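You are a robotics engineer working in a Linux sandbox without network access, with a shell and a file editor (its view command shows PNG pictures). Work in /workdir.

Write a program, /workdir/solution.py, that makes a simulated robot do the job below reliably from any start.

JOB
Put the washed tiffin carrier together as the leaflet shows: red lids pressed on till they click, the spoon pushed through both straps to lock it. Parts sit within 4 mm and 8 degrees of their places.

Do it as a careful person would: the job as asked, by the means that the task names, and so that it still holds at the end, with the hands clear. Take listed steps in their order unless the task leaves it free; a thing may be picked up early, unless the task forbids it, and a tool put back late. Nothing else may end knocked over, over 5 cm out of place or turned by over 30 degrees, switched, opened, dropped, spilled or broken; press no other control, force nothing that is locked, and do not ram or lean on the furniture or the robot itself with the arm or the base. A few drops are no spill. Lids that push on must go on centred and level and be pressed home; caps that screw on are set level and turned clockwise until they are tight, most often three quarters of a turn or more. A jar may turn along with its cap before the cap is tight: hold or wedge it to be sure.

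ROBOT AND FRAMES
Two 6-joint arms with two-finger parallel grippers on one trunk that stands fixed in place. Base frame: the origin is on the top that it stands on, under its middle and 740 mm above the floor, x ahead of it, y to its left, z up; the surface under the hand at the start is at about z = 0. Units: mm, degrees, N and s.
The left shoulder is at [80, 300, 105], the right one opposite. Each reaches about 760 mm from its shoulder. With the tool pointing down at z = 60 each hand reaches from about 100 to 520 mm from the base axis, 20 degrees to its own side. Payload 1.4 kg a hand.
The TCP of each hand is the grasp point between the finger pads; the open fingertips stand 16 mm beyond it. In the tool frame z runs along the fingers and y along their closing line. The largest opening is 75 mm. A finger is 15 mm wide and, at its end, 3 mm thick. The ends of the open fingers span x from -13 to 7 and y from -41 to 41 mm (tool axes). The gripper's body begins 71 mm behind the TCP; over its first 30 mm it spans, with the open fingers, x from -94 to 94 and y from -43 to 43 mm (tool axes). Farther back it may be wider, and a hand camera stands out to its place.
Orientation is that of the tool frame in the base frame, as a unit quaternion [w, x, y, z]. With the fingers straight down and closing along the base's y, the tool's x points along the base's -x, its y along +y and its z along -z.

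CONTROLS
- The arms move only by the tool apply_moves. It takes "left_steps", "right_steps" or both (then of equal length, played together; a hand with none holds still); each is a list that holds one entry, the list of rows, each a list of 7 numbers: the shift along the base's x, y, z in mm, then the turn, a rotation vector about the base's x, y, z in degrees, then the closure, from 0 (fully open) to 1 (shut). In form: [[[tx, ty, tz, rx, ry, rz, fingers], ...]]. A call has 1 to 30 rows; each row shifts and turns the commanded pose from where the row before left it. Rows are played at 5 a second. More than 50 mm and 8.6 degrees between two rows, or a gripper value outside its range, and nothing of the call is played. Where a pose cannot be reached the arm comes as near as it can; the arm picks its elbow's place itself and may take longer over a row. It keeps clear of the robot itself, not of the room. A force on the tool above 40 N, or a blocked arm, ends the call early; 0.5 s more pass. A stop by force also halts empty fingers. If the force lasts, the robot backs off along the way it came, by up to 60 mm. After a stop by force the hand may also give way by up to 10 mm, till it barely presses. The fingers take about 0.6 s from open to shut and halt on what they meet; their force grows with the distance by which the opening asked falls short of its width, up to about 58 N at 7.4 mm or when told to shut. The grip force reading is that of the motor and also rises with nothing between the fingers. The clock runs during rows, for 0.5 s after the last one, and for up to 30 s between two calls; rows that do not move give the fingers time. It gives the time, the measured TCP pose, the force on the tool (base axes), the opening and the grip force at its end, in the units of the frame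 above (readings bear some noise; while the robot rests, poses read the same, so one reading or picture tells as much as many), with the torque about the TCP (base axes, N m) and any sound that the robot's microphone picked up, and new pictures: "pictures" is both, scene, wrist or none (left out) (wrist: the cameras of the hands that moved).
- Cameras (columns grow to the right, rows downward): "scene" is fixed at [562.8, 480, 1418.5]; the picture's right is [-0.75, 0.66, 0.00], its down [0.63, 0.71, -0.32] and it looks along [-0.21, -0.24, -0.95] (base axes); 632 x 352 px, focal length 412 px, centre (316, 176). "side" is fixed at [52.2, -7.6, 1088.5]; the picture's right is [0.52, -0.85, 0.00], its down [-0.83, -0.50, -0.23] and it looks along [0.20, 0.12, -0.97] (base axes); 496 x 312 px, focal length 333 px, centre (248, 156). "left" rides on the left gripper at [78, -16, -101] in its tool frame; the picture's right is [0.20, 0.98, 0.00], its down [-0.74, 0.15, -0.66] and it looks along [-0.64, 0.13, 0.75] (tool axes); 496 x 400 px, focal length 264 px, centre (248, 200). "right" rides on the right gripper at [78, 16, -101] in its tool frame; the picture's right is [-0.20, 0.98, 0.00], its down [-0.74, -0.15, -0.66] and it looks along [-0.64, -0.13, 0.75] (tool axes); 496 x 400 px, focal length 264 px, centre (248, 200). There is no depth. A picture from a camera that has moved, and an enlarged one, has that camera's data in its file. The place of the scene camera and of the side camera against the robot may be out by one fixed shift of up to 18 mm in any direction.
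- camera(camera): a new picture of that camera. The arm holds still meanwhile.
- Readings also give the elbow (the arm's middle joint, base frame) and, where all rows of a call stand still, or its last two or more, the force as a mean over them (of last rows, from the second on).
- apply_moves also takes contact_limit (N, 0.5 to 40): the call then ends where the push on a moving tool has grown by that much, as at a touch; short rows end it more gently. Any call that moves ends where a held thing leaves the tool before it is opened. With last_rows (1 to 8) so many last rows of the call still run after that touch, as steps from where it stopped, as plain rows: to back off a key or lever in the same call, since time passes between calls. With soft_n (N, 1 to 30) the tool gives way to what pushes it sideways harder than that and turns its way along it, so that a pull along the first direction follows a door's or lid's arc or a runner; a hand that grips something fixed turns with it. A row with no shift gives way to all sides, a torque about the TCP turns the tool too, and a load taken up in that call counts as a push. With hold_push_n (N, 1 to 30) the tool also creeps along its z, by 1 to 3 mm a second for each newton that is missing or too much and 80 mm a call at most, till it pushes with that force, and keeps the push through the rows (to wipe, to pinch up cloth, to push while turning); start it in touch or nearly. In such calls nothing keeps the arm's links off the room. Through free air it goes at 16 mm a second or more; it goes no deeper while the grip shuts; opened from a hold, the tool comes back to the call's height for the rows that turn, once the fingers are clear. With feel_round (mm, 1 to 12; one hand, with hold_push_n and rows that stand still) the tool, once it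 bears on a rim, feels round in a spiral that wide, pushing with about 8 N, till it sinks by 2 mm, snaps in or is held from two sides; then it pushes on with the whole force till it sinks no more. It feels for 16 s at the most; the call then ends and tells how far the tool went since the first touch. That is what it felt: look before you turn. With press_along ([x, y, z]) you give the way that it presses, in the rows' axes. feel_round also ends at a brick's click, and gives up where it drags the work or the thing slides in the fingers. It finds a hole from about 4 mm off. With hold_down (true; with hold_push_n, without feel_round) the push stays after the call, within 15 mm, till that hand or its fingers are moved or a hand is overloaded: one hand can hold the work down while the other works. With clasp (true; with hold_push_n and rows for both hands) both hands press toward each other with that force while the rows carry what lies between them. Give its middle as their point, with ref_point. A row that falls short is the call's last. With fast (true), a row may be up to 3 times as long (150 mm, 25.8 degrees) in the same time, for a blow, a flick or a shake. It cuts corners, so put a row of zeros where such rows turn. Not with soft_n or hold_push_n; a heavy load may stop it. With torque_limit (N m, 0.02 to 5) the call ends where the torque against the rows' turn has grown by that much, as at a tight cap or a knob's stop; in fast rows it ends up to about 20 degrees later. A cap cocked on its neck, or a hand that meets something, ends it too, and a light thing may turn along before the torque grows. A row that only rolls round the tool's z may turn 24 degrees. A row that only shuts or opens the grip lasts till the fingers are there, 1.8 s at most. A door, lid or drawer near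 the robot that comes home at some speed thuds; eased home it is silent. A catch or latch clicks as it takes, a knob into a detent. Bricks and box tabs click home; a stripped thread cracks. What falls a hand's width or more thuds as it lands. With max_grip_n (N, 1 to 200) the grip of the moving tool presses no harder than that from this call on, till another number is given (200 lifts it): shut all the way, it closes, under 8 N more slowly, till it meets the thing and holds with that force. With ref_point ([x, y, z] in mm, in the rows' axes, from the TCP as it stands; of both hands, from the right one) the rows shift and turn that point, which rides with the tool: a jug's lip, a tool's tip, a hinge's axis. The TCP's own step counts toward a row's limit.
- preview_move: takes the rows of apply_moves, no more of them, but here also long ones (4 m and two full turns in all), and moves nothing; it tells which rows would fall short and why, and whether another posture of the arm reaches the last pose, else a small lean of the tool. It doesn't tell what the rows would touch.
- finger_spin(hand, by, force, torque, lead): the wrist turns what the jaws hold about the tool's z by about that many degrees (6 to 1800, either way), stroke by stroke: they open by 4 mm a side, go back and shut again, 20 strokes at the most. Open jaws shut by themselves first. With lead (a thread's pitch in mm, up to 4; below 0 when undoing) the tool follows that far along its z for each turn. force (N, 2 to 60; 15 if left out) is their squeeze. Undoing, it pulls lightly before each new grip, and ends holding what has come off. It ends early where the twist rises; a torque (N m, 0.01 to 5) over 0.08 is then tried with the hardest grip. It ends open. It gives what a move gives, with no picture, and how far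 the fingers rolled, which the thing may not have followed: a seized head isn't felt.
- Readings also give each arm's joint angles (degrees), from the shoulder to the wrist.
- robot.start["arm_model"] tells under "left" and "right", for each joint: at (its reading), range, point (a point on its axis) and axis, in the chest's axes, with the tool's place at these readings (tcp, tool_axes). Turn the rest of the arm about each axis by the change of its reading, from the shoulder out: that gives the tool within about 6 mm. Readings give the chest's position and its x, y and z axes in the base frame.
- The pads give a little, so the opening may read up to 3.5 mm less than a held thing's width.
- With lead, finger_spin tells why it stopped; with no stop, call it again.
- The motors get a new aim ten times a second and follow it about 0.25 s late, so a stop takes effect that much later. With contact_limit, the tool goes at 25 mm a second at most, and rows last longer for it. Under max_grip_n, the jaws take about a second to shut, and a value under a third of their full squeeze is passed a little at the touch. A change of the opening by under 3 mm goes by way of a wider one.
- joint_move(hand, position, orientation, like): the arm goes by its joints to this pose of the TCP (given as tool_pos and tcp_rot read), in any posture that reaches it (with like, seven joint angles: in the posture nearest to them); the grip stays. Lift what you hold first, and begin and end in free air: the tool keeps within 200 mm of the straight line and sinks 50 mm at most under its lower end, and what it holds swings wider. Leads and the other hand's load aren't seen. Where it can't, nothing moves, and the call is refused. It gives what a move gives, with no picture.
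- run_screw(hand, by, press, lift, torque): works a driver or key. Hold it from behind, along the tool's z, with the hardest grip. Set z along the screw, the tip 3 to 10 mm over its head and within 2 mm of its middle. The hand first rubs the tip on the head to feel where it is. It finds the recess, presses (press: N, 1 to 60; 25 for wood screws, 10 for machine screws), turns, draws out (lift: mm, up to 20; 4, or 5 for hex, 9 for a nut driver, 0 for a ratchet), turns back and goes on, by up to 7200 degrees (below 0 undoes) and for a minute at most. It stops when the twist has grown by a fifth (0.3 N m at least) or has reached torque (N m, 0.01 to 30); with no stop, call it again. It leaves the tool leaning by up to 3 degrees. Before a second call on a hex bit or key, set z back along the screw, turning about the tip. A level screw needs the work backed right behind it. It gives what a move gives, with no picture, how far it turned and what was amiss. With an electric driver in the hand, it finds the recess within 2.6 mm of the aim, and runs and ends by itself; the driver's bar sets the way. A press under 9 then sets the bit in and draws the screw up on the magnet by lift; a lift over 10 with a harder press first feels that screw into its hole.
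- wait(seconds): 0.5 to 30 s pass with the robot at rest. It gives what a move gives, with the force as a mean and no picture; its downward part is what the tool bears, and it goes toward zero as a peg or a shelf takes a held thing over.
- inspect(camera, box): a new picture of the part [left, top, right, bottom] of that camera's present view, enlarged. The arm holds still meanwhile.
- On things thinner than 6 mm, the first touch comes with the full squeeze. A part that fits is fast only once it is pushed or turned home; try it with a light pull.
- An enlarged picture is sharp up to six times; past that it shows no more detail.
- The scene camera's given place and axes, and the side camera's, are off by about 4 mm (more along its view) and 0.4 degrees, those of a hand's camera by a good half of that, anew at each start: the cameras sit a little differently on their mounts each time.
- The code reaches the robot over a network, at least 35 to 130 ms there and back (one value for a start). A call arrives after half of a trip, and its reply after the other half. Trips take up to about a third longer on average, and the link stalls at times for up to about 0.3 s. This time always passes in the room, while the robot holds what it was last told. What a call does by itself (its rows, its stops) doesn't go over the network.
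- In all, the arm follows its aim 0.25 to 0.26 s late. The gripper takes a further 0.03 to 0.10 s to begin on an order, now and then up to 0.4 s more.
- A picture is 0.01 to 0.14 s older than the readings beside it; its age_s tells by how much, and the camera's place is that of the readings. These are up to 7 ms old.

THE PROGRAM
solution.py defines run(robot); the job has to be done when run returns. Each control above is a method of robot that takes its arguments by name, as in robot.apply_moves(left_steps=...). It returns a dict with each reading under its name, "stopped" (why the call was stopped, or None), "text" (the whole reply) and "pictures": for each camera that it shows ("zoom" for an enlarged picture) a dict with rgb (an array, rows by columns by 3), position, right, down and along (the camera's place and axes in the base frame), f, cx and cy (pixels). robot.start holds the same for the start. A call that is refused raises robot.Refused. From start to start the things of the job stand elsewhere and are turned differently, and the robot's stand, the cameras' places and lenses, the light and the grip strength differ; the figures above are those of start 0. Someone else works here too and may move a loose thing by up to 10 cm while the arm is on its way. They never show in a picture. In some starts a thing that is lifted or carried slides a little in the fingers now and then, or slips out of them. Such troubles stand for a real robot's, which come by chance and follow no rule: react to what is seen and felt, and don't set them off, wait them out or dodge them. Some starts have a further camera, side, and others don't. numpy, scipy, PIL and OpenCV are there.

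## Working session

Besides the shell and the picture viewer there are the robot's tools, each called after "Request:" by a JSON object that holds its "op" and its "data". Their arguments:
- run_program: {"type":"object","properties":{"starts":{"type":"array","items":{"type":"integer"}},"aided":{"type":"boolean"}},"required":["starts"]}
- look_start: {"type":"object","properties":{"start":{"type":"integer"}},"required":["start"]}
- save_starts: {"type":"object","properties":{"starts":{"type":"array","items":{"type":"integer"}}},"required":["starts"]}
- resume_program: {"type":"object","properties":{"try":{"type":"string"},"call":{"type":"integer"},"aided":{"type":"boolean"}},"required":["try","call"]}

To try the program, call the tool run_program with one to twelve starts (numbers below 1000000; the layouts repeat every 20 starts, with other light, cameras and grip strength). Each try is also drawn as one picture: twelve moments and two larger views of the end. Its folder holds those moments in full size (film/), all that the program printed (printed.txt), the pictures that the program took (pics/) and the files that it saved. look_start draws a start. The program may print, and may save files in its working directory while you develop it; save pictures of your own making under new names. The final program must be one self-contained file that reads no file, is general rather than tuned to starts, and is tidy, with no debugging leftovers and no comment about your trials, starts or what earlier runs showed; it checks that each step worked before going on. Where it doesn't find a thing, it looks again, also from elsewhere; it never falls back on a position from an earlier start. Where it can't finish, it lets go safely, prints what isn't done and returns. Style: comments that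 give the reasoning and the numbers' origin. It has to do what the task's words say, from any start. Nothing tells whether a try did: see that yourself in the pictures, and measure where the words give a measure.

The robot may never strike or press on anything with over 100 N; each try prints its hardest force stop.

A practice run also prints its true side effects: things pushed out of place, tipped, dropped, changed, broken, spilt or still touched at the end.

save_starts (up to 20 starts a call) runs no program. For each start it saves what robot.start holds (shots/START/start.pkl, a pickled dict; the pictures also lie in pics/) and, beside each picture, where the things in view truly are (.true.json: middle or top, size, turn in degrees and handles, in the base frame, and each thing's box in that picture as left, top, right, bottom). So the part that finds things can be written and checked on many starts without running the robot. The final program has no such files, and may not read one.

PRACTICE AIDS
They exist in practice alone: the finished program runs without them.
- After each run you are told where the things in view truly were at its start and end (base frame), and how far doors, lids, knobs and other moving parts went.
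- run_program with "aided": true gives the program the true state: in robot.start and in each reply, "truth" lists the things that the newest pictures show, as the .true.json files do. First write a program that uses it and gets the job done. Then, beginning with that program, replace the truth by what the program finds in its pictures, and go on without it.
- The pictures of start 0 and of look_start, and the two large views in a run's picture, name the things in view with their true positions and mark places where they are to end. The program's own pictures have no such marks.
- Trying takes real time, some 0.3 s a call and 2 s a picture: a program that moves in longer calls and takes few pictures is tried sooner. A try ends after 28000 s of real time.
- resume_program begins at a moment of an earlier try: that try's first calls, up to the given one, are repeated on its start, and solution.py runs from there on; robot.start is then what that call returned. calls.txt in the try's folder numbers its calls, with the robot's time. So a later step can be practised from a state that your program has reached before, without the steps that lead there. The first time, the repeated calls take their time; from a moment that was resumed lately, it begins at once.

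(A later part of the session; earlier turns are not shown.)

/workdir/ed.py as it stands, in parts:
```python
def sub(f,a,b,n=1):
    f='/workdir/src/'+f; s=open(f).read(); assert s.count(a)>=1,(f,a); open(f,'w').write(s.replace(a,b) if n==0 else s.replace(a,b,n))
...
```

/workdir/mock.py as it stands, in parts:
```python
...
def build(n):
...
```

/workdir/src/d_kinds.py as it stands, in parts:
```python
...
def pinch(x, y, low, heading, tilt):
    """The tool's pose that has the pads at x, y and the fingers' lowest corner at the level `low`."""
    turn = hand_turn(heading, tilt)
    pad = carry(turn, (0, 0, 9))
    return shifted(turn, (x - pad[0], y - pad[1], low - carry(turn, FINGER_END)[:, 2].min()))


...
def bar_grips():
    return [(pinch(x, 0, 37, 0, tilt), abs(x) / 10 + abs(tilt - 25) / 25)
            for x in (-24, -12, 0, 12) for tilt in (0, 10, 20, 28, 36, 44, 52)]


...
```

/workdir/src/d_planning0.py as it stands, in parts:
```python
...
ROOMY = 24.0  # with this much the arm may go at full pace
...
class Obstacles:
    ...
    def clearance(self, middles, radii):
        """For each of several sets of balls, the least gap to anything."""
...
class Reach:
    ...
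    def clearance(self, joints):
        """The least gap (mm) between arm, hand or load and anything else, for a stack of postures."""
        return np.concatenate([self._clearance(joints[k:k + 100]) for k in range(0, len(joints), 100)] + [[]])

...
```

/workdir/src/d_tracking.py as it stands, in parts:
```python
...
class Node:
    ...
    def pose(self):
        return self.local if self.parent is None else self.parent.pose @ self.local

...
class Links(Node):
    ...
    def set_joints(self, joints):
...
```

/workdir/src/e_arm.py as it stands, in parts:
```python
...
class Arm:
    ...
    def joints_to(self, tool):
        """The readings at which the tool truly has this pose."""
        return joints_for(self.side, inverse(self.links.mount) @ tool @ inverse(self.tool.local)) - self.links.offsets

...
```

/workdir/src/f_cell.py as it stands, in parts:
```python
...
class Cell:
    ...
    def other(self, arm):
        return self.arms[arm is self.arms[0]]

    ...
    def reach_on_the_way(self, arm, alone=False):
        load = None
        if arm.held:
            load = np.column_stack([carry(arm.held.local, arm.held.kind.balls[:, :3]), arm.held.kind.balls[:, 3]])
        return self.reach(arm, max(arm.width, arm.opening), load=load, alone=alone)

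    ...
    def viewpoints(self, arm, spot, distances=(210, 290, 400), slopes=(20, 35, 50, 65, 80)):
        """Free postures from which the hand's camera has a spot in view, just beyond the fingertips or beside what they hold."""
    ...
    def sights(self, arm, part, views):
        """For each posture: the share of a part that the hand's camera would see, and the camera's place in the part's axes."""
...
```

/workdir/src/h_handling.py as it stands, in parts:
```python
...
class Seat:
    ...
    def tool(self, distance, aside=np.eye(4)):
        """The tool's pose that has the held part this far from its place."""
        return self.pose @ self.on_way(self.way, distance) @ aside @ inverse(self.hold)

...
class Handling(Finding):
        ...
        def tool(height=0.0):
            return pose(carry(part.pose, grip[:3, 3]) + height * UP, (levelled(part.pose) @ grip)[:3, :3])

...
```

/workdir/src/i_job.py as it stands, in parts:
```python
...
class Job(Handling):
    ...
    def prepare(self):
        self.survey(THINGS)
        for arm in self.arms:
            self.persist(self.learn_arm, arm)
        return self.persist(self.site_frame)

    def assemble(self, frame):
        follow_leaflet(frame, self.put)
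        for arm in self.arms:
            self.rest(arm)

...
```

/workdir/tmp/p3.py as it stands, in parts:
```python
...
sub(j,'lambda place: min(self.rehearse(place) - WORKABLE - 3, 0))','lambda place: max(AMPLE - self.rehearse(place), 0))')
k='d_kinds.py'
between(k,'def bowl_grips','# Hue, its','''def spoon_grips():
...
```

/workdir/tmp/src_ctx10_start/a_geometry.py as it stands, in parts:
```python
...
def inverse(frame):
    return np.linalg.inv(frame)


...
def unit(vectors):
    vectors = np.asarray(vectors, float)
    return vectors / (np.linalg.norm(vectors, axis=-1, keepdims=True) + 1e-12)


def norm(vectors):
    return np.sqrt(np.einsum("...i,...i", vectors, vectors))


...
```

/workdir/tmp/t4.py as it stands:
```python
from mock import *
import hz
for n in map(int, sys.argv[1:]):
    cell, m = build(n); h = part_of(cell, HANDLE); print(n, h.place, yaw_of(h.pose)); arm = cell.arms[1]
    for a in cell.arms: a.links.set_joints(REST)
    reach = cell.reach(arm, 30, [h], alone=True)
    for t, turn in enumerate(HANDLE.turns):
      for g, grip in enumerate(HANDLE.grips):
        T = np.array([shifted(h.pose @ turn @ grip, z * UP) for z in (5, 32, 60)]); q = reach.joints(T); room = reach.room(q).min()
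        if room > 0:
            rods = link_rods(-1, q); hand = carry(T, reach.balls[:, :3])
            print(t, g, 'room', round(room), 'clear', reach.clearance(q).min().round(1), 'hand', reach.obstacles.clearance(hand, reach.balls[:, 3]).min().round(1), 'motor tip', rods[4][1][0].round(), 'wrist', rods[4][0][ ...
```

```bash
cd /workdir && cat src/g_finding.py src/z_debug.py e9.py mkres.sh
```

```text
# A find must show some likeness to its kind; more if any small ring or straight edge resembles it.
LIKE = {POT: 0.72, SPOON: 0.78, HANDLE: 0.62}
# Large things are looked for first: a tin's well looks much like a pot, and so does a red lid.
GROUPS = ((YELLOW_TRAY,), (CREAM_TRAY,), (FRAME, TWO_WELL_TIN, GROOVED_TIN, FLAT_LID, KNOB_LID),
          (POT_LID, LONG_DIVIDER, SHORT_DIVIDER, HANDLE), (POT, SPOON))
# Outward turns of an arm, times its bearings (upright, stretched up, folded), in which it may wait for a survey.
STANDBY = np.array([(-out, *bearing) for out in (0, 45, 90, -30)
                    for bearing in (REST[1:], (-10, 50, -30, 90, 90), (-10, 50, -30, 90, -90), FOLDED[1:])])
FIXTURES = {LONG_DIVIDER: HOLDER, SHORT_DIVIDER: HOLDER, SPOON: RESTS}


def far_or_near(in_camera):
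    """The doubt of a thing's pose along the line of sight, from a camera whose height is off by about 12 mm."""
    sight = np.append(unit(inverse(in_camera)[:3, 3]), [0, 0, 0])
    return 12 ** 2 * np.outer(sight, sight)


class Finding(Cell):
    """The cell with its ways to find things of which it doesn't know where they are."""

    def __init__(self, robot):
        super().__init__(robot)
        # The fixed cameras may be out by a shift of up to 18 mm, and by 4 mm and 0.4 degrees more.
        self.posts = {name: self.belief.add(Node(None, lens.frame), 11, 11, 12, 0.4, 0.4, 0.4)
                      for name, lens in self.lenses.items() if name not in SIDE}
        self.missing, self.mirages = [], []

    def floor_at(self, spots):
        """The level of the table or tray at these spots, and how far they are from a tray's rim."""
        inside = np.max([(tray.shape.bounds[1, :2] - np.abs(carry(inverse(tray.pose), spots)[..., :2])).min(axis=-1)
                         for tray in self.trays], axis=0)
        return TRAY_FLOOR * (inside > 0), np.abs(inside - 2) - 2

    def overlook(self, camera, pictures, area):
        """The plan view from a camera, and a node for the axes of that view."""
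        for picture in pictures:
            picture.frame = camera.pose
        view = plan_view(pictures, area)
        return view, Node(camera, inverse(camera.pose) @ view.frame)

    def scan(self, name, spots):
        """A fixed camera's plan view of these spots, from pictures enlarged to nearly a pixel a millimetre."""
        lens, camera = self.snap(name), self.posts[name]
        seen, size = carry(inverse(camera.pose), spots), np.array([lens.width, lens.height])
        pixels, pictures = lens.pixels(seen), [lens]
        pixels = pixels[lens.inside(pixels, 0)]
        if len(pixels):
            tile = size * np.clip(lens.f / np.median(seen[:, 2]) / 0.9, 1 / 6, 1)
            low, high = bounds_of(pixels, 8)
            counts = np.ceil((high - low) / tile / 0.95).astype(int)
            for step in np.ndindex(*counts):
                share = np.where(counts > 1, step / np.maximum(counts - 1, 1), 0.5)
                corner = np.clip(low + (high - low - tile) * share, 0, size - tile)
                if ((pixels > corner) & (pixels < corner + tile)).all(axis=1).mean() > 0.006:
                    pictures.append(self.snap(name, [*corner, *(corner + tile)]))
        return self.overlook(camera, pictures, bounds_of(spots[:, :2], 20))

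    def judge(self, view, camera, kind, place):
        """Fit a thing of this kind near a place, if most of it would show."""
        part, back = Part(kind, None, place), inverse(view.frame)
        if self.in_view(view, camera, part) < 0.55:
            return None
        if kind.circle and kind.period:
            part.local = max((place @ upright(0, 0, 0, yaw) for yaw in range(0, kind.period, 6)),
                             key=lambda turned: Outline(view, kind.shape, back @ turned).lie(view, 2.5))
        doubt = variances(2.5, 2.5, 3 if kind is SPOON else 1, 0.4, 0.4, 3 if kind.period else 0.1) + far_or_near(back @ part.pose)
        return fit_pose(view, kind.shape, back @ part.pose, doubt, self.blockers(camera, part), 600)

    def detect(self, view, camera, kinds):
        """The best finds of these kinds (each as often as it is listed), as kinds and fits.

        Two things can't stand in one place, so the better of two such finds rules the other out.
        """
        standing = [(part.kind, part.pose) for part in (self.parts if self.room else self.trays) if part.parent is None and part.kind.radius]
        finds = []
        for kind in dict.fromkeys(kinds):
            own, fits = view.only(kind.colour), []
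            for place in likely_places(own, kind, TRAY_FLOOR / 2 + (kind is SPOON) * SPOON_REST):
                if self.room:
                    place[2, 3] += self.floor_at(place[:3, 3])[0] - TRAY_FLOOR / 2
                walled = self.room and (self.room.solid.distance(carry(place, [30 * UP]))[0] < 10
                                        or (inverse(self.room.pose) @ place)[0, 3] < TABLE_EDGE + 20)
                refuted = any(other is kind and norm(place[:2, 3] - at.place[:2]) < 20 for other, at in self.mirages)
                if len(fits) < kinds.count(kind) + (11 if kind.circle else 6) and not (
                        walled or refuted or any(overlap(kind, place, *other) for other in standing)):
                    fits += filter(None, [self.judge(own, camera, kind, place)])
            finds += [(kind, fit) for fit in fits if fit.likeness > LIKE.get(kind, 0.56)]
        wanted, result = list(kinds), []
        for kind, fit in sorted(finds, key=lambda find: -find[1].likeness):
            if kind in wanted and not any(overlap(kind, view.frame @ fit.in_camera, *other) for other in standing):
                wanted.remove(kind)
                standing.append((kind, view.frame @ fit.in_camera))
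                result.append((kind, fit))
        return result

    def enter_find(self, part, camera, fit):
        """Believe a part to stand on the table where a fit has it."""
        place = camera.pose @ fit.in_camera
        floor = self.floor_at(place[:3, 3])[0] if self.room else 0.0
        on_rests = part.kind is SPOON
        self.belief.reset(part, None, upright(*place[:2, 3], floor + on_rests * SPOON_REST, yaw_of(place)),
                          100, 100, 5 if on_rests else 0.2, 0.1, 0.1, 30 if part.kind.period else 0.1)
        # Such a small picture tells the direction well, but the distance hardly at all.
        noise = variances(1, 1, 1, 2, 2, 1) + 4 * far_or_near(fit.in_camera)
        self.belief.assume(part, camera, fit.in_camera, np.linalg.solve(np.eye(6) + fit.information @ noise, fit.information))

    def take_in(self, view, camera):
        """Look for the missing parts in a plan view; the trays first, since they tell where the room is."""
        for group in GROUPS:
            kinds = [part.kind for part in self.missing if part.kind in group]
            for kind, fit in self.detect(view, camera, kinds) if self.room or group in GROUPS[:2] else ():
                part = next(part for part in self.missing if part.kind is kind)
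                self.enter_find(part, camera, fit)
                self.missing.remove(part)
                self.hazards = [] if kind is FRAME else self.hazards
                self.parts += [other for other in self.everything if other.rides_on(part) and self.room]
                self.trays += [part] * (not self.room)
                view.frame = camera.pose
                say("found", kind.name, part.place.round(), round(yaw_of(part.pose)), round(fit.likeness, 2))
            if len(self.trays) == 2 and not self.room:
                yellow, cream = self.trays
                yaw = np.mean([wrapped(yaw_of(tray.pose), 90) for tray in self.trays])
                corner = upright(*(yellow.place + cream.place) / 2, yaw) @ pose(-BETWEEN_TRAYS)
                self.room = Part(ROOM, yellow, inverse(yellow.pose) @ corner)

    def stand_by(self, camera, spots, weights):
        """Take the arms to where they hide least of these spots from a camera. Returns which spots show."""
        shown = np.ones(len(spots), bool)
        for arm in self.arms:
            # A held part stays low. Turning outward has to wait till the walls are known.
            postures = STANDBY[3::4] if arm.held else STANDBY if self.room else STANDBY[:4]
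            postures = postures[self.reach_on_the_way(arm).clearance(postures) > ROOMY]
            present, hidden = arm.joints, []
            for joints in (*postures, present):
                arm.links.set_joints(joints)
                hidden.append(Shape(*arm.solids()).hides(spots, camera.place))
            costs = np.array(hidden) @ weights + norm((np.vstack([postures, present]) - present) * MM_PER_DEGREE) / 500
            best = int(np.argmin(costs))
            if best < len(postures):
                self.travel(arm, postures[best])
            shown &= ~hidden[best]
        return shown

    def sweep(self, spot):
        """Look round a spot with the hand camera that gets the best view from above."""
        for arm in sorted(self.arms, key=lambda arm: (bool(arm.held), -arm.side * spot[1])):
            self.rest(self.other(arm))
            views = self.viewpoints(arm, spot, (260, 330, 400), (50, 65, 80))
            if len(views):
                heights = (tool_pose(arm.side, views) @ arm.camera.local)[:, 2, 3]
                self.travel(arm, views[np.argmax(np.minimum(heights, 300) - norm((views - arm.joints) * MM_PER_DEGREE) / 10)])
                self.pause()
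                return self.take_in(*self.overlook(arm.camera, [self.snap(arm.name)] * 2, bounds_of(spot[None, :2], 200)))

    def search(self, near=None, hands=True):
        """Search for the missing parts on the whole table, or round a place.

        Each fixed camera looks twice, the second time at what the arms hid. Then the hands' cameras look.
        """
        spots = np.array([(x, y, 20.0) for x in np.arange(*TABLE[:, 0], 20) for y in np.arange(*TABLE[:, 1], 20)])
        if near is not None:
            spots = spots[norm((spots - near)[:, :2]) < 200]
        likely = np.exp(-(norm((spots - ((330, 0, 0) if near is None else near))[:, :2]) / (520 if near is None else 130)) ** 4)
        for name, camera in self.posts.items():
            weights = likely
            for _ in range(3 if near is None else 2):
                if self.missing and weights.max() > 0.3:
                    weights = np.where(self.stand_by(camera, spots, weights), 0.1 * weights, weights)
                    self.take_in(*self.scan(name, spots))
        if hands and self.room:
            likely = likely * (self.room.solid.distance(spots) > 15)
            while self.missing and likely.max() > 0.5:
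                spot = spots[np.argmax(likely)]
                likely = likely * (norm(spots - spot) > (150 if near is None else 95))
                self.sweep(spot)

    def survey(self, kinds):
        """Find the room and all the things in it."""
        self.missing = [self.belief.add(Part(kind, None, np.eye(4)), *np.zeros(6)) for kind in kinds]
        self.everything = self.missing + [self.belief.add(Part(FIXTURES[part.kind], part, np.eye(4)), *np.zeros(6))
                                          for part in self.missing if part.kind in FIXTURES]
        for arm in self.arms:
            self.rest(arm)
        self.search(hands=False)
        if not self.room:
            raise Trouble("the trays aren't seen")

    def leave_fixtures(self, part):
        for other in self.everything:
            if other.parent is part and other.kind in FIXTURES.values():
                self.belief.hand_over(other, None)

    def refind(self, part):
        """Search for a part that isn't where it was believed to be; what stands on it has gone with it."""
        for arm in self.arms:
            self.rest(arm)
        self.leave_fixtures(part)
        self.belief.hand_over(part, None)
        if not part.confirmed:
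            self.mirages.append((part.kind, Node(self.room, inverse(self.room.pose) @ part.pose)))
        if part.kind is FRAME:  # it is tall, and may be anywhere within 10 cm
            self.hazards = [Placed(Hull(corners((-150, 150), (-150, 150), (0, STRAP_TOP))), upright(*part.place))]
        self.parts = [other for other in self.parts if not other.rides_on(part)]
        self.missing.append(part)
        self.search(part.place)

    def known(self, kind):
        """The parts of a kind that stand on the table, after a search if none is known."""
        for attempt in range(3):
            parts = [part for part in self.parts if part.kind is kind and part.parent is None]
            if parts:
                return parts
            if attempt:
                self.mirages = []  # a close look may have been wrong to rule a place out
            if attempt < 2:
                self.search()
        raise Missing(f"the {kind.name} isn't found")

# ---------------- development only ----------------
import resource, pickle, time, sys, traceback
np.set_printoptions(suppress=True, linewidth=200, precision=2)
LOG = open('log.txt', 'w'); STATE = dict(n=0, t=0.0, pic=0)
def say(*a): print(f"[{STATE['n']} {STATE['t']:.0f}s]", *a, file=LOG, flush=True)
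class Spy:
    def __init__(s, r): s.r = r; s.start = r.start; s.Refused = r.Refused; s.truth = r.start.get('truth')
    def __getattr__(s, name):
        def call(**k):
            STATE['n'] += 1; reply = getattr(s.r, name)(**k); STATE['t'] = reply.get('time_s', STATE['t'])
            if reply.get('truth'): s.truth = reply['truth']
            odd = {a: b for a, b in reply.items() if b is not None and not (a.startswith(('left_', 'right_', 'chest')) or a in ('text', 'time_s', 'pictures', 'truth') or 'joints allow' in a or 'times; it' in a or a in ('taken', 'head pan, tilt', 'stops so far'))}
            if odd: say('  reply', str(odd)[:300])
            return reply
        return call
_snap = Cell.snap
def snap(self, name, box=None):
    p = _snap(self, name, box); p.n = STATE['n']; p.name = name; STATE['pic'] += 1; p.pic = STATE['pic']; return p
Cell.snap = snap
_see = Cell.see
def see(self, picture, camera, part, *a, **k):
    guess = self.belief.relative(part, camera)[0]; doubt = self.belief.doubt(part, camera); blockers = self.blockers(camera, part); before = part.local
    t = time.process_time(); global fit_pose; fits = []; plain = fit_pose
    def spy(*a, **k): f = plain(*a, **k); fits.append(f); return f
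    fit_pose = spy
    try: fit = _see(self, picture, camera, part, *a, **k)
    finally: fit_pose = plain
    f = fit or max((f for f in fits if f), key=lambda f: f.score, default=None); n = getattr(picture, 'n', 0)
    say(f"  see {n} {part.kind.name}:", 'OK' if fit else 'NO', *[f and f"{f.support:.2f}/{f.surprise:.0f}/{f.count}" for f in fits], f and step_between(guess, f.in_camera).round(1), 'sd', np.sqrt(np.diag(doubt))[:3].round(1))
    STATE.setdefault('sees', []).append(dict(n=n, pic=getattr(picture, 'pic', 0), cam=getattr(picture, 'name', None), joints={a.name: a.joints for a in self.arms}, part=self.parts.index(part) if part in self.parts else -1, pose=part.pose, info=f and f.information, kind=part.kind.name, guess=guess, doubt=doubt, found=f and f.in_camera, ok=bool(fit), f=picture.f, centre=picture.centre, blockers=[(describe(s), T) for s, T in blockers], guessed=Outline(picture, part.shape, guess, blockers).pixels.astype(np.float32), pixels=f and Outline(picture, part.shape, f.in_camera, blockers).pixels.astype(np.float32), matched=f and f.matched))
    with open('sees.pkl', 'ab') as out: pickle.dump(STATE['sees'].pop(), out)
    return fit
Cell.see = see
def shapes_by_name():
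    d = {k: v.shape for k, v in globals().items() if isinstance(v, Kind)}
    d.update({f'F{s}': FINGERS[s] for s in BOTH}); d.update({f'P{s}': PALMS[s] for s in BOTH}); d['RAIL'] = RAIL; return d
def describe(s):
    if isinstance(s, Placed): return next((k for k, v in shapes_by_name().items() if v is s.inner), None), s.frame
    return ('rod', s.a, s.b, s.radius) if isinstance(s, Rod) else (None, None)
_glide = Cell.glide
def glide(self, arm, tool, point=(0, 0, 0), *a, **k):
    r = _glide(self, arm, tool, point, *a, **k); s, t = arm.miss(tool, point)
    say(f"    glide {arm.name[0]} z={carry(tool, point)[2]:.1f} miss", s.round(1), round(norm(t), 1), 'F', arm.force.round(0), r or ''); return r
Cell.glide = glide
def show_truth(cell, part):
    for x in cell.robot.truth or ():
        if norm(np.array(x['centre'][:2]) - part.place[:2]) < 12 and abs(x['foot_top_z'][0] - part.place[2]) < 8: say('   truth', x['name'], x['centre'], x['yaw'], x['tilt'], x['foot_top_z'], 'belief', part.place, round(yaw_of(part.pose), 1))
def traced(cls, name):
    plain = getattr(cls, name)
    def call(self, arm, *a, **k):
        save_state(self)
        say(name.upper(), arm.name, getattr(getattr(a[0], 'kind', None), 'name', '') if a else ''); part = arm.held
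        r = plain(self, arm, *a, **k)
        if name == 'place': show_truth(self, part)
        if name == 'pick': say('   width', arm.width)
        return r
    setattr(cls, name, call)
for _n in ('pick', 'place'): traced(Handling, _n)
def save_state(cell):
    with open(f'state_{STATE["n"]:04d}.pkl', 'wb') as out: pickle.dump(dump(cell), out)
def dump(cell):
    nodes = cell.belief.nodes; ix = lambda n: None if n is None else nodes.index(n)
    return dict(cov=cell.belief.covariance, nodes=[(type(n).__name__, getattr(getattr(n, 'kind', None), 'name', None), ix(n.parent), n.local, getattr(n, 'errors', None), getattr(n, 'home', None)) for n in nodes],
                parts=[ix(p) for p in cell.parts], trays=[ix(p) for p in cell.trays], missing=[ix(p) for p in cell.missing], room=cell.room.local,
                arms=[(a.aim, a.sag, a.opening, ix(a.held)) for a in cell.arms], joints=[a.joints for a in cell.arms], widths=[a.width for a in cell.arms],
                confirmed=[ix(p) for p in cell.parts if p.confirmed], lenses={k: (v.f, v.centre, v.frame, v.rgb.shape) for k, v in cell.lenses.items()})
def restore(cell, d):
    kinds = {v.name: v for v in globals().values() if isinstance(v, Kind)}; nodes = cell.belief.nodes
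    while len(nodes) > sum(n[1] is None for n in d['nodes']): nodes.pop(); cell.posts.pop('side'); cell.lenses.pop('side')
    while len(nodes) < len(d['nodes']) and d['nodes'][len(nodes)][1] is None: cell.posts['side'] = cell.belief.add(Node(None, np.eye(4)), *np.zeros(6))
    n = nodes[-1].slot.stop; cell.belief.covariance = cell.belief.covariance[:n, :n]
    cell.everything = [cell.belief.add(Part(kinds[k], None, np.eye(4)), *np.zeros(6)) for _, k, *_ in d['nodes'][len(nodes):]]
    for n, (_, _, parent, local, errors, home) in zip(nodes, d['nodes']):
        if errors is not None: n.errors, n.home = errors, home; n.set_joints(n.joints)
        else: n.parent, n.local = None if parent is None else nodes[parent], local
    cell.belief.covariance = d['cov']; cell.parts, cell.trays, cell.missing = ([nodes[k] for k in d[key]] for key in ('parts', 'trays', 'missing')); cell.room = Part(ROOM, cell.trays[0], d['room'])
    for a, (aim, sag, opening, held) in zip(cell.arms, d['arms']): a.aim, a.sag, a.opening, a.held = aim, sag, opening, None if held is None else nodes[held]
    for a, q, w in zip(cell.arms, d.get('joints', ()), d.get('widths', ())): a.links.set_joints(q); a.width = w
    for k in d.get('confirmed', d['parts']): nodes[k].confirmed = True
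    for k, (f, c, T, shape) in d.get('lenses', {}).items(): cell.lenses[k] = Picture(dict(rgb=np.zeros(shape, np.uint8), f=f, cx=c[0] + .5, cy=c[1] + .5, position=T[:3, 3], right=T[:3, 0], down=T[:3, 1], along=T[:3, 2]))
_put = Job.put
def put(self, seat):
    for part in self.parts if STATE.get('resumed') else ():
        if part.kind is seat.kind and part.parent is seat.base and norm(part.place - seat.pose[:3, 3]) < 18: seat.part = part; return part
    save_state(self); say('PUT', seat.kind.name, 'cpu', round(time.process_time()), 'MB', resource.getrusage(0).ru_maxrss // 1024); return _put(self, seat)
Job.put = put
def resumed(robot, run, call):
    class Start:
        start = pickle.load(open(f'/workdir/shots/{int(run.split("start")[1]) % 20}/start.pkl', 'rb'))
    cell = Job(Start); restore(cell, pickle.load(open(f'/workdir/runs/{run}/state_{call:04d}.pkl', 'rb')))
    cell.robot = Spy(robot); STATE.update(n=call, resumed=True)
    return cell, next(p for p in cell.parts if p.kind is FRAME)
def run(robot):
    cell = Job(Spy(robot))
    try: cell.assemble(cell.prepare()); print('DONE')
    except Exception: say(traceback.format_exc()); print(traceback.format_exc()[-300:])
#!/bin/bash
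# mkres.sh RUN CALL ['code'] : build solution.py that does a full run, or resumes from that saved state when time_s > 1
cat > /workdir/er.py <<EOF
def run(robot):
    try:
        if robot.start['time_s'] > 1:
            cell, frame = resumed(robot, '$1', $2); cell.pause(); ${3:-cell.assemble(frame)}
        else:
            cell = Job(Spy(robot)); cell.assemble(cell.prepare())
        print('DONE')
    except Exception: say(traceback.format_exc()); print(traceback.format_exc()[-200:]); cell.give_up()
EOF
/workdir/build.sh er.py
```

```bash
cd /workdir && cat mock.py && timeout 300 python3 tmp/t4.py 7 19
```

```text
# kinematic mock with perfect vision: python3 mock.py layouts... (V=1 verbose)
from hz import *
import hz, sys, json, time, re
os.chdir('/workdir/tmp/h')
NAMES = {'tiffin frame': FRAME, 'two-well tin': TWO_WELL_TIN, 'pickle pot': POT, 'deep grooved tin': GROOVED_TIN, 'long divider': LONG_DIVIDER, 'short divider': SHORT_DIVIDER, 'flat inner lid': FLAT_LID, 'black-knobbed lid': KNOB_LID, 'carrying handle': HANDLE, 'locking spoon': SPOON, 'pickle pot lid': POT_LID}
def truth(st):
    out = {}
    for f in glob.glob(f'/workdir/shots/{st}/pics/*.true.json'):
        for x in json.load(open(f))['things']: out[(x['name'], tuple(x['centre']))] = x
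    return [(NAMES[x['name']], x['centre'], x['yaw'], x['foot_top_z'][0]) for x in out.values()]
class Mock:
    class Refused(Exception): pass
    truth = None
    def __init__(s, n):
        s.start = pickle.load(open(f'/workdir/shots/{n}/start.pkl', 'rb')); s.t = 0; s.pics = 0; s.seat = None; s.T = {}; s.w = {}; s.F = {}
        for a in SIDE:
            w, x, y, z = s.start[f'{a}_tcp_rot']; s.T[a] = pose(s.start[f'{a}_tool_pos'], Rotation.from_quat([x, y, z, w]).as_matrix()); s.w[a] = 75.
        s.q = {a: joints_for(SIDE[a], s.T[a]) for a in SIDE}
    def reply(s):
        r = dict(stopped=None, time_s=s.t)
        for arm in s.cell.arms:
            a = arm.name; F = np.zeros(3); aim = joints_for(arm.side, s.T[a]); band = np.array([.08, .15, .15, .45, .45, .45]); s.q[a] = np.clip(s.q[a], aim - band, aim + band); T = tool_pose(arm.side, s.q[a])
            if arm.held and s.seat and s.seat.part is arm.held:
                home = s.seat.pose @ s.seat.on_way(s.seat.way, 0); off = (inverse(home) @ T @ arm.held.local)[:3, 3]; d = off @ s.seat.axis
                if d < 0 and norm(off) < 15 and s.seat.kind is not SPOON:
                    T = shifted(T, -d * UP); F = -4 * d * UP
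                    if s.seat.clicks: r['heard'] = 'snap'
            x, y, z, w = Rotation.from_matrix(T[:3, :3]).as_quat(); q = joints_for(arm.side, T)
            if not np.isfinite(q).all(): raise RuntimeError('unreachable')
            r.update({f'{a}_tool_pos': T[:3, 3], f'{a}_tcp_rot': [w, x, y, z], f'{a}_joint angles': np.insert(q, 2, 0), f'{a}_grip_width': s.w[a], f'{a}_contact_force': F})
        return r
    def apply_moves(s, **k):
        for arm in s.cell.arms:
            a = arm.name
            for row in k.get(f'{a}_steps', [[]])[0]:
                if norm(np.array(row[:3])) > 50 or norm(np.array(row[3:6])) > 8.6: raise s.Refused('row too long')
                s.T[a] = pose(s.T[a][:3, 3] + row[:3], rotation(row[3:6]) @ s.T[a][:3, :3]); s.w[a] = 75 * (1 - row[6]); s.t += .2
                if row[6] == 1: s.w[a] = max(s.target.kind.width - 1, 1.5) if not arm.held else max(arm.held.kind.width - 1, 1.5)
        s.t += .6; return s.reply()
    def preview_move(s, **k): return dict(text='every row is in reach')
    def wait(s, seconds): s.t += seconds + .1; return s.reply()
def build(n):
    m = Mock(n); cell = m.cell = Job(Spy(m)); things = truth(n); B = n in (4, 7, 9, 16, 17, 19); sh = np.array((-50, -150, 0)) * B
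    lids = [(POT_LID, np.append(np.array(re.findall(r'-?[\d.]+', l.split('[')[2])[:2], float), 0), 0, None) for f in glob.glob(f'/workdir/runs/0*_start{n}/log.txt') + glob.glob(f'/workdir/runs/0*_start{n+20}/log.txt') for l in open(f) if 'found red lid' in l]
    for l in lids:
        if sum(t[0] is POT_LID for t in things) < 4 and all(norm(np.array(t[1][:2]) - l[1][:2]) > 40 for t in things): things.append(l)
    add = lambda kind, parent, T: cell.belief.add(Part(kind, parent, T), *np.zeros(6))
    cell.trays = [add(YELLOW_TRAY, None, upright(*(370, 410, 0) + sh)), add(CREAM_TRAY, None, upright(*(370, -130 - 20 * (n == 8), 0) + sh))]
    cell.room = Part(ROOM, cell.trays[0], inverse(cell.trays[0].pose) @ upright(*(550, 150, 0) + sh))
    for kind, c, yaw, z in things:
        cell.parts.append(add(kind, None, upright(*c[:2], cell.floor_at(np.array((*c[:2], 0.)))[0] + 10 * (kind is SPOON), yaw)))
        if kind in FIXTURES: cell.parts.append(add(FIXTURES[kind], cell.parts[-1], np.eye(4)))
    while sum(p.kind is POT_LID for p in cell.parts) < 4: cell.parts.append(add(POT_LID, None, min(cell.stands(Part(POT_LID, None, np.eye(4)))[:30], key=lambda p: p[1, 3])))
    cell.everything = cell.trays + cell.parts; cell.belief.covariance *= 1e-3
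    def snap(name, box=None):
        m.pics += 1; lens = cell.lenses[name]
        if box is None: return lens
        p = copy.copy(lens); k = lens.width / (box[2] - box[0]); p.f = lens.f * k; p.centre = (lens.centre - box[:2]) * k; return p
    def see(picture, camera, part, *a, **k): return cell.in_view(picture, camera, part) > 0.15
    def pick(arm, part, grip): m.target = part; return Job.pick(cell, arm, part, grip)
    def place(arm, seat):
        m.seat = seat
        try: return Job.place(cell, arm, seat)
        finally: m.seat = None
    def refind(part): print('   REFIND', part.kind.name); cell.parts = cell.parts
    cell.snap, cell.see, cell.pick, cell.place, cell.refind, cell.survey = snap, see, pick, place, refind, lambda kinds: [cell.rest(a) for a in cell.arms]
    return cell, m
if __name__ == '__main__':
    V = int(os.environ.get('V', 0)); hz.save_state = lambda c: None
    def quiet(*a):
        t = ' '.join(str(round(x, 1) if isinstance(x, float) else x) for x in a)
        if t.startswith(('TROUBLE', 'move', 'watch')) or V and (V > 1 or not t.startswith(('    glide', '   truth', '   width'))): print('  ', t[:170])
    hz.say = quiet
    for n in map(int, sys.argv[1:]):
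        t = time.process_time(); STATE['n'] = 0; cell, m = build(n)
        try: cell.assemble(cell.prepare()); r = 'DONE'
        except (Trouble, Missing) as e: r = f'FAILED {e}'
        print(n, r, 'calls', STATE['n'], 'pics', m.pics, 'robot s', round(m.t), 'cpu', round(time.process_time() - t), flush=True)
7 [ 352. -522.    0.] -177.0
1 0 room 10 clear -15.4 hand 16.8 motor tip [ 431. -563.  224.] wrist [ 372. -521.  224.] [-35.  26.  88.  66.  90. -38.]
1 1 room 19 clear -19.7 hand 15.9 motor tip [ 397. -567.  240.] wrist [ 341. -523.  230.] [-38.  18.  98.  57.  83. -41.]
1 2 room 28 clear -23.7 hand 15.1 motor tip [ 361. -571.  249.] wrist [ 310. -524.  231.] [-42.  11. 106.  48.  76. -43.]
1 3 room 35 clear -26.4 hand 14.5 motor tip [ 333. -574.  251.] wrist [ 285. -526.  227.] [-45.   7. 113.  40.  70. -45.]
1 4 room 42 clear -28.7 hand 13.9 motor tip [ 304. -576.  249.] wrist [ 261. -527.  220.] [-48.   3. 120.  33.  63. -45.]
1 5 room 49 clear -30.5 hand 13.4 motor tip [ 277. -578.  244.] wrist [ 238. -528.  209.] [-52.   0. 126.  25.  55. -46.]
1 6 room 43 clear -31.3 hand 12.9 motor tip [ 251. -578.  234.] wrist [ 217. -529.  195.] [-56.  -2. 132.  16.  48. -45.]
1 7 room 9 clear -13.7 hand 17.4 motor tip [ 444. -561.  224.] wrist [ 384. -520.  224.] [-34.  28.  85.  67.  90. -37.]
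1 8 room 19 clear -17.9 hand 16.6 motor tip [ 410. -565.  240.] wrist [ 353. -522.  230.] [-37.  20.  95.  57.  84. -40.]
1 9 room 28 clear -21.7 hand 15.7 motor tip [ 374. -569.  249.] wrist [ 322. -524.  231.] [-41.  13. 104.  48.  76. -42.]
1 10 room 35 clear -24.3 hand 15.1 motor tip [ 346. -571.  252.] wrist [ 297. -525.  227.] [-44.   8. 111.  40.  70. -43.]
1 11 room 43 clear -26.5 hand 14.5 motor tip [ 317. -574.  250.] wrist [ 273. -526.  220.] [-47.   4. 118.  32.  63. -44.]
1 12 room 50 clear -28.0 hand 14.0 motor tip [ 290. -575.  245.] wrist [ 250. -527.  209.] [-50.   1. 125.  24.  56. -44.]
1 13 room 44 clear -28.5 hand 13.6 motor tip [ 264. -576.  236.] wrist [ 229. -528.  195.] [-53.  -1. 131.  14.  49. -43.]
1 14 room 8 clear -11.9 hand 18.1 motor tip [ 456. -559.  224.] wrist [ 396. -520.  224.] [-33.  30.  82.  68.  90. -36.]
1 15 room 18 clear -16.1 hand 17.2 motor tip [ 423. -563.  240.] wrist [ 365. -521.  230.] [-36.  22.  92.  58.  84. -39.]
1 16 room 28 clear -19.7 hand 16.4 motor tip [ 387. -567.  250.] wrist [ 334. -523.  231.] [-39.  15. 102.  48.  77. -40.]
1 17 room 36 clear -22.3 hand 15.7 motor tip [ 359. -569.  252.] wrist [ 309. -524.  227.] [-42.  10. 109.  40.  71. -41.]
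1 18 room 44 clear -24.3 hand 15.2 motor tip [ 330. -571.  251.] wrist [ 285. -526.  220.] [-45.   6. 117.  32.  64. -42.]
1 19 room 51 clear -25.6 hand 14.7 motor tip [ 303. -573.  246.] wrist [ 262. -527.  209.] [-48.   3. 124.  23.  57. -42.]
1 20 room 45 clear -25.9 hand 14.2 motor tip [ 277. -573.  237.] wrist [ 241. -528.  195.] [-52.   1. 130.  12.  50. -41.]
1 21 room 6 clear -10.3 hand 18.7 motor tip [ 469. -557.  224.] wrist [ 408. -519.  224.] [-32.  32.  78.  69.  90. -35.]
1 22 room 17 clear -14.3 hand 17.8 motor tip [ 435. -561.  240.] wrist [ 377. -521.  230.] [-35.  24.  89.  59.  84. -37.]
1 23 room 28 clear -17.8 hand 17.0 motor tip [ 400. -565.  250.] wrist [ 345. -522.  231.] [-38.  17. 100.  48.  77. -39.]
1 24 room 36 clear -20.2 hand 16.4 motor tip [ 372. -567.  253.] wrist [ 321. -524.  227.] [-41.  12. 107.  40.  71. -40.]
1 25 room 45 clear -22.1 hand 15.8 motor tip [ 343. -569.  252.] wrist [ 297. -525.  220.] [-44.   8. 115.  31.  65. -40.]
1 26 room 53 clear -23.2 hand 15.3 motor tip [ 316. -570.  247.] wrist [ 274. -526.  209.] [-47.   4. 122.  22.  58. -40.]
1 27 room 46 clear -23.3 hand 14.8 motor tip [ 290. -570.  239.] wrist [ 253. -527.  195.] [-50.   2. 129.  11.  51. -39.]
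19 [ 234. -522.    0.] 9.0
0 0 room 15 clear -25.6 hand 14.2 motor tip [ 302. -573.  224.] wrist [ 254. -519.  224.] [-48.   6. 113.  60.  90. -57.]
0 1 room 19 clear -34.6 hand 11.9 motor tip [ 265. -582.  236.] wrist [ 223. -524.  230.] [-54.   2. 117.  57.  81. -63.]
0 2 room 21 clear -43.3 hand 9.4 motor tip [ 228. -590.  240.] wrist [ 192. -529.  231.] [-60.  -2. 121.  54.  71. -68.]
0 3 room 23 clear -50.1 hand 7.6 motor tip [ 197. -597.  237.] wrist [ 167. -533.  227.] [-65.  -4. 123.  52.  63. -72.]
0 4 room 24 clear -56.4 hand 5.8 motor tip [ 168. -604.  229.] wrist [ 144. -536.  220.] [-70.  -4. 125.  51.  55. -77.]
0 5 room 24 clear -62.2 hand 4.3 motor tip [ 139. -609.  215.] wrist [ 121. -540.  209.] [-76.  -3. 127.  51.  46. -83.]
0 6 room 23 clear -67.0 hand 2.9 motor tip [ 113. -614.  195.] wrist [ 101. -543.  195.] [-81.  -1. 128.  52.  38. -89.]
0 7 room 15 clear -22.1 hand 16.1 motor tip [ 315. -569.  224.] wrist [ 266. -517.  224.] [-47.   8. 112.  61.  90. -56.]
0 8 room 19 clear -31.0 hand 13.8 motor tip [ 279. -578.  237.] wrist [ 235. -522.  230.] [-52.   3. 116.  56.  81. -60.]
0 9 room 22 clear -39.8 hand 11.3 motor tip [ 242. -587.  241.] wrist [ 204. -527.  231.] [-58.  -1. 120.  53.  72. -65.]
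0 10 room 24 clear -46.6 hand 9.4 motor tip [ 212. -594.  239.] wrist [ 179. -531.  227.] [-63.  -3. 123.  51.  64. -69.]
0 11 room 26 clear -53.0 hand 7.7 motor tip [ 182. -600.  231.] wrist [ 156. -534.  220.] [-68.  -4. 125.  49.  55. -74.]
0 12 room 26 clear -59.0 hand 6.2 motor tip [ 154. -606.  218.] wrist [ 133. -538.  209.] [-73.  -4. 128.  48.  47. -79.]
0 13 room 26 clear -64.3 hand 4.8 motor tip [ 128. -611.  200.] wrist [ 113. -541.  195.] [-78.  -2. 129.  49.  38. -85.]
0 14 room 15 clear -18.6 hand 18.0 motor tip [ 329. -566.  224.] wrist [ 278. -515.  224.] [-45.   9. 110.  61.  90. -54.]
0 15 room 19 clear -27.5 hand 15.7 motor tip [ 293. -575.  237.] wrist [ 247. -520.  230.] [-50.   4. 115.  56.  81. -58.]
0 16 room 23 clear -36.2 hand 13.2 motor tip [ 256. -583.  242.] wrist [ 216. -525.  231.] [-55.  -0. 119.  52.  72. -63.]
0 17 room 26 clear -43.0 hand 11.3 motor tip [ 226. -590.  240.] wrist [ 191. -529.  227.] [-60.  -3. 122.  50.  64. -67.]
0 18 room 28 clear -49.5 hand 9.6 motor tip [ 197. -597.  233.] wrist [ 167. -533.  220.] [-65.  -4. 125.  47.  56. -71.]
0 19 room 29 clear -55.6 hand 8.0 motor tip [ 169. -603.  221.] wrist [ 145. -536.  209.] [-70.  -4. 128.  46.  47. -75.]
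0 20 room 30 clear -61.1 hand 6.7 motor tip [ 143. -608.  204.] wrist [ 124. -539.  195.] [-75.  -3. 130.  45.  38. -80.]
0 21 room 15 clear -15.1 hand 19.9 motor tip [ 342. -562.  224.] wrist [ 289. -513.  224.] [-43.  11. 108.  61.  90. -52.]
0 22 room 19 clear -23.9 hand 17.5 motor tip [ 307. -571.  237.] wrist [ 259. -518.  230.] [-48.   5. 113.  56.  82. -56.]
0 23 room 24 clear -32.6 hand 15.1 motor tip [ 270. -580.  243.] wrist [ 228. -523.  231.] [-53.   1. 118.  52.  72. -61.]
0 24 room 27 clear -39.4 hand 13.2 motor tip [ 241. -587.  242.] wrist [ 203. -527.  227.] [-58.  -2. 122.  48.  64. -64.]
0 25 room 29 clear -45.9 hand 11.5 motor tip [ 212. -593.  236.] wrist [ 179. -531.  220.] [-63.  -4. 125.  46.  56. -68.]
0 26 room 32 clear -52.0 hand 9.9 motor tip [ 184. -599.  224.] wrist [ 157. -534.  209.] [-68.  -4. 128.  43.  48. -72.]
0 27 room 33 clear -57.6 hand 8.6 motor tip [ 158. -605.  208.] wrist [ 136. -537.  195.] [-72.  -3. 131.  41.  39. -76.]
1 0 room 3 clear -37.4 hand 8.4 motor tip [ 255. -585.  224.] wrist [ 214. -525.  224.] [-56.   2. 118.  60.  90. 115.]
1 7 room 5 clear -40.9 hand 6.6 motor tip [ 241. -588.  224.] wrist [ 202. -527.  224.] [-58.   1. 119.  60.  90. 113.]
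1 14 room 7 clear -44.3 hand 4.7 motor tip [ 226. -591.  224.] wrist [ 190. -529.  224.] [-60.   0. 120.  60.  90. 111.]
1 15 room 1 clear -35.1 hand 6.9 motor tip [ 263. -582.  225.] wrist [ 221. -524.  230.] [-54.   4. 115.  66.  99. 117.]
1 21 room 10 clear -47.7 hand 2.8 motor tip [ 211. -595.  224.] wrist [ 179. -531.  224.] [-63.  -1. 121.  60.  90. 108.]
1 22 room 3 clear -38.7 hand 5.1 motor tip [ 249. -586.  225.] wrist [ 209. -526.  230.] [-57.   3. 116.  66.  99. 115.]
```

```bash
cd /workdir && python3 - <<'EOF'
from ed import *
sub('d_kinds.py', '''    return [(pinch(x, 0, 37, 0, tilt), abs(x) / 10 + abs(tilt - 25) / 25)
            for x in (-24, -12, 0, 12) for tilt in (0, 10, 20, 28, 36, 44, 52)]
''', '''    """The bar is round, so the hand may also lean round it, which takes the wrist away from a wall."""
    bar = pose((0, 0, 48))
    return [(bar @ pose(turn=(roll, 0, 0)) @ inverse(bar) @ pinch(x, 0, 37, 0, tilt), abs(x) / 10 + abs(tilt - 25) / 25 + abs(roll) / 7)
            for x, roll in ((-24, 0), (-12, 0), (0, 0), (12, 0), (0, -14), (0, 14)) for tilt in (0, 10, 20, 28, 36, 44, 52)]
''')
EOF
./build.sh e9.py; (V=1 python3 mock.py 7 | grep -E "handle|DONE|FAIL|TROUBLE" &  V=1 python3 mock.py 19 | grep -E "handle|DONE|FAIL|TROUBLE"; wait); V=1 python3 mock.py 3 | grep -E "rehearse|move|watch|fetch|DONE|FAIL|TROUBLE|way" | cut -c1-150 | tail -70
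```

```text
2780 solution.py
   PUT handle cpu 29 MB 128
   fetch handle right lack 0.0 seat [11.56 11.56] [ 352. -522.    0.] tilt 31.0 [ 4.23 -1.55 54.22]
   PICK right handle
   PLACE right handle
7 DONE calls 770 pics 188 robot s 1025 cpu 36
   PUT handle cpu 30 MB 127
   fetch handle right lack 0.0 seat [11.56 11.56] [ 234. -522.    0.] tilt 24.2 [-3.08  1.56 54.24]
   PICK right handle
   PLACE right handle
19 DONE calls 770 pics 188 robot s 1036 cpu 37
   rehearse [229. 152.   0.] 3 [ 0.   -0.1  -3.2   0.26 -1.5  -4.   -3.8  -2.74  5.15]
   rehearse [210. 140.   0.] 0 [ 0.    0.77 -3.2   0.26 -1.64 -4.   -3.8  -1.54  2.43]
   rehearse [210. 140.   0.] 30 [ 0.    2.8  -2.4   1.24 -1.23 -3.78 -3.8  -3.24  0.28]
   rehearse [210. 140.   0.] 60 [ 0.    2.8   3.15 -0.13 -1.14 -3.78 -3.8  -3.56 -1.81]
   rehearse [210. 140.   0.] 90 [ 0.    2.8  -2.3   0.26 -1.14 -4.   -3.8  -3.24 -2.31]
   rehearse [210. 140.   0.] 120 [ 0.   -3.2  -3.38  0.26 -1.64 -4.   -3.8  -3.38 -0.86]
   move frame right 0.3 [210. 140.   0.] 120.0 4
      way 1 0 12.0
   fetch two-well tin left lack 0.0 seat [11.2 11.2] [290. 330.   4.] tilt 36.0 [ 7.03 58.52 48.06]
      way 0 0 12.0
      way 0 0 12.0
   fetch pot left lack 0.0 seat [3.31 1.32] [ 57. -89.   0.] tilt 38.0 [-3.71 -4.12 32.92]
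      way 19 0 4.0
      way 19 0 4.0
   fetch pot right lack 0.0 seat [2.14 3.31] [ 579. -146.    0.] tilt 38.0 [-5.06 -2.25 32.92]
      way 6 0 4.0
      way 6 0 4.0
   fetch red lid left lack 0.0 seat [0.25 0.25] [319.  24.   4.] tilt 20.0 [ 2.49 -1.81 19.93]
      way 26 0 0.8
      way 26 0 0.8
   fetch red lid left lack 0.0 seat [ 0.25 -0.17] [ 64. 106.   0.] tilt 20.0 [ 3.01 -0.64 19.93]
      way 9 0 0.6
      way 9 0 0.6
   fetch deep tin left lack 0.0 seat [11.38 11.2 ] [450. 330.   4.] tilt 28.0 [  8.07 -58.3   57.41]
      way 0 0 11.6
      way 0 0 11.6
   fetch long divider right lack 2.0 seat [ 0.24 -1.76] [ 495. -180.    4.] tilt 16.0 [20.48 -0.   35.31]
   move long divider right 0.0 [330. -80.   4.] 0.0 0
      way 1 0 12.0
   fetch long divider left lack 0.0 seat [ 0.24 -1.76] [330. -80.   4.] tilt 16.0 [20.48 -0.   35.31]
      way 3 0 1.0
      way 3 0 1.0
   watch 10 0.2
   fetch short divider right lack 0.0 seat [8.17 9.64] [ 445. -180.    4.] tilt 20.0 [25.08 -0.   35.43]
      way 3 0 11.1
      way 3 0 11.1
   watch 0 -9.0
   fetch flat lid right lack 0.0 seat [4.19 4.03] [468. -25.   4.] tilt 30.0 [ 1.39 -4.28 21.86]
      way 27 0 5.9
      way 27 0 5.9
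   fetch two-well tin left lack 0.0 seat [12.  11.2] [290. 490.   4.] tilt 28.0 [ -8.07 -58.3   48.41]
      way 1 0 12.0
      way 1 0 12.0
   fetch pot right lack 0.0 seat [-1.07  3.32] [ 586. -272.    0.] tilt 38.0 [-5.54  0.   32.92]
      way 23 0 3.8
      way 23 0 3.8
   fetch pot right lack 0.0 seat [-3.01 -2.32] [ 494. -279.    4.] tilt 30.0 [-4.5   0.   38.36]
      way 23 0 1.1
      way 23 0 1.1
   fetch red lid right lack 0.0 seat [-0.88  3.25] [475. 125.   0.] tilt 38.0 [ 2.77  4.8  19.42]
      way 3 0 3.9
      way 3 0 3.9
   fetch red lid right lack 0.0 seat [-2.9  -1.32] [ 355. -208.    4.] tilt 30.0 [-4.5   0.   19.86]
      way 23 0 0.3
      way 23 0 0.3
   fetch knobbed lid left lack 0.0 seat [11.8  11.33] [450. 490.   4.] tilt 20.0 [-2.49 -1.81 27.93]
      way 0 0 12.0
      way 0 0 12.0
   fetch handle right lack 0.0 seat [11.88 10.92] [ 336. -362.    0.] tilt 52.0 [ 7.09 -0.   52.37]
      way 0 0 12.0
      way 0 0 12.0
   fetch spoon right lack 0.4 seat [-1.74  8.86] [235. -90.  14.] tilt 26.0 [86.45 -0.   10.95]
      way 2 7 8.8
      way 2 7 8.8
   watch 0 -9.0
3 DONE calls 776 pics 174 robot s 1014 cpu 35
```

```bash
cd /workdir && cat > tmp/t5.py <<'EOF'
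from mock import *
import hz
hz.save_state = lambda c: None; hz.say = lambda *a: None
plain = Job.post_watcher
def pw(self, arm, seat):
    watcher, present = self.other(arm), arm.joints
    for dist, slopes in (((200, 250, 320, 400), (10, 25, 40, 50, 60)), ((140, 170, 200, 250, 320, 400), (0, 10, 25, 40, 50, 60, 70))):
        views = self.viewpoints(watcher, seat.focus, dist, slopes); counts = [len(views)]
        for distance in (seat.rise, *seat.gates, seat.early):
            arm.links.set_joints(arm.joints_to(seat.tool(distance)))
            views = views[self.reach_on_the_way(watcher).clearance(views) > ROOMY]; counts.append(len(views))
        worths = np.zeros(len(views))
        for distance in (seat.gates[0], seat.early):
            arm.links.set_joints(arm.joints_to(seat.tool(distance)))
            shares, eyes = self.sights(watcher, seat.part, views)
            worths += shares * np.abs(unit(eyes)[:, 1]) - norm(eyes) / 2000
        arm.links.set_joints(present)
        k = np.argmax(worths) if len(worths) else None
        print(seat.kind.name, arm.name, counts, k is not None and (worths[k].round(2), eyes[k].round(), shares[k].round(2)), flush=True)
    return plain(self, arm, seat)
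Job.post_watcher = pw
for n in map(int, sys.argv[1:]):
    print('layout', n); cell, m = build(n); cell.assemble(cell.prepare())
EOF
python3 tmp/t5.py 3 5 > tmp/o1.txt & python3 tmp/t5.py 0 4 > tmp/o2.txt; wait; cat tmp/o1.txt tmp/o2.txt
```

```text
layout 3
long divider left [10, 10, 10, 10] (np.float64(0.24), array([-222.,  186.,  154.]), np.float64(0.34))
long divider left [15, 15, 15, 15] (np.float64(0.24), array([-222.,  186.,  154.]), np.float64(0.34))
short divider right [0, 0, 0, 0, 0] False
short divider right [0, 0, 0, 0, 0] False
spoon right [0, 0, 0, 0, 0] False
spoon right [0, 0, 0, 0, 0] False
layout 5
long divider left [17, 17, 17, 17] (np.float64(0.46), array([-158.,  188.,  225.]), np.float64(0.6))
long divider left [24, 24, 24, 24] (np.float64(0.46), array([-158.,  188.,  225.]), np.float64(0.6))
short divider left [14, 14, 14, 14, 14] (np.float64(0.39), array([-50., 286., 157.]), np.float64(0.28))
short divider left [21, 21, 21, 21, 21] (np.float64(0.39), array([-50., 286., 157.]), np.float64(0.28))
spoon right [8, 8, 8, 8, 7] (np.float64(1.11), array([ -62., -231.,   43.]), np.float64(0.81))
spoon right [9, 9, 9, 9, 8] (np.float64(1.11), array([ -62., -231.,   43.]), np.float64(0.81))
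layout 0
long divider left [21, 21, 21, 21] (np.float64(0.59), array([-99., 273., 154.]), np.float64(0.4))
long divider left [30, 30, 30, 30] (np.float64(0.59), array([-99., 273., 154.]), np.float64(0.4))
short divider left [16, 16, 16, 16, 16] (np.float64(0.38), array([-50., 286., 157.]), np.float64(0.28))
short divider left [24, 24, 24, 24, 24] (np.float64(0.38), array([-50., 286., 157.]), np.float64(0.28))
spoon right [14, 14, 14, 13, 12] (np.float64(1.11), array([ -62., -231.,   43.]), np.float64(0.81))
spoon right [17, 17, 17, 16, 15] (np.float64(1.2), array([  23., -250.,    0.]), np.float64(0.87))
layout 4
long divider right [13, 13, 13, 13] (np.float64(0.72), array([ 84., 230., 225.]), np.float64(0.66))
long divider right [14, 14, 14, 14] (np.float64(0.72), array([ 84., 230., 225.]), np.float64(0.66))
short divider right [8, 8, 7, 6, 4] (np.float64(0.28), array([-145.,  251.,  157.]), np.float64(0.23))
short divider right [9, 9, 8, 7, 5] (np.float64(0.28), array([-145.,  251.,  157.]), np.float64(0.23))
spoon left [15, 15, 15, 14, 13] (np.float64(1.1), array([-62., 231.,  43.]), np.float64(0.81))
spoon left [19, 19, 19, 18, 17] (np.float64(1.1), array([-46., 188.,   0.]), np.float64(0.82))
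```

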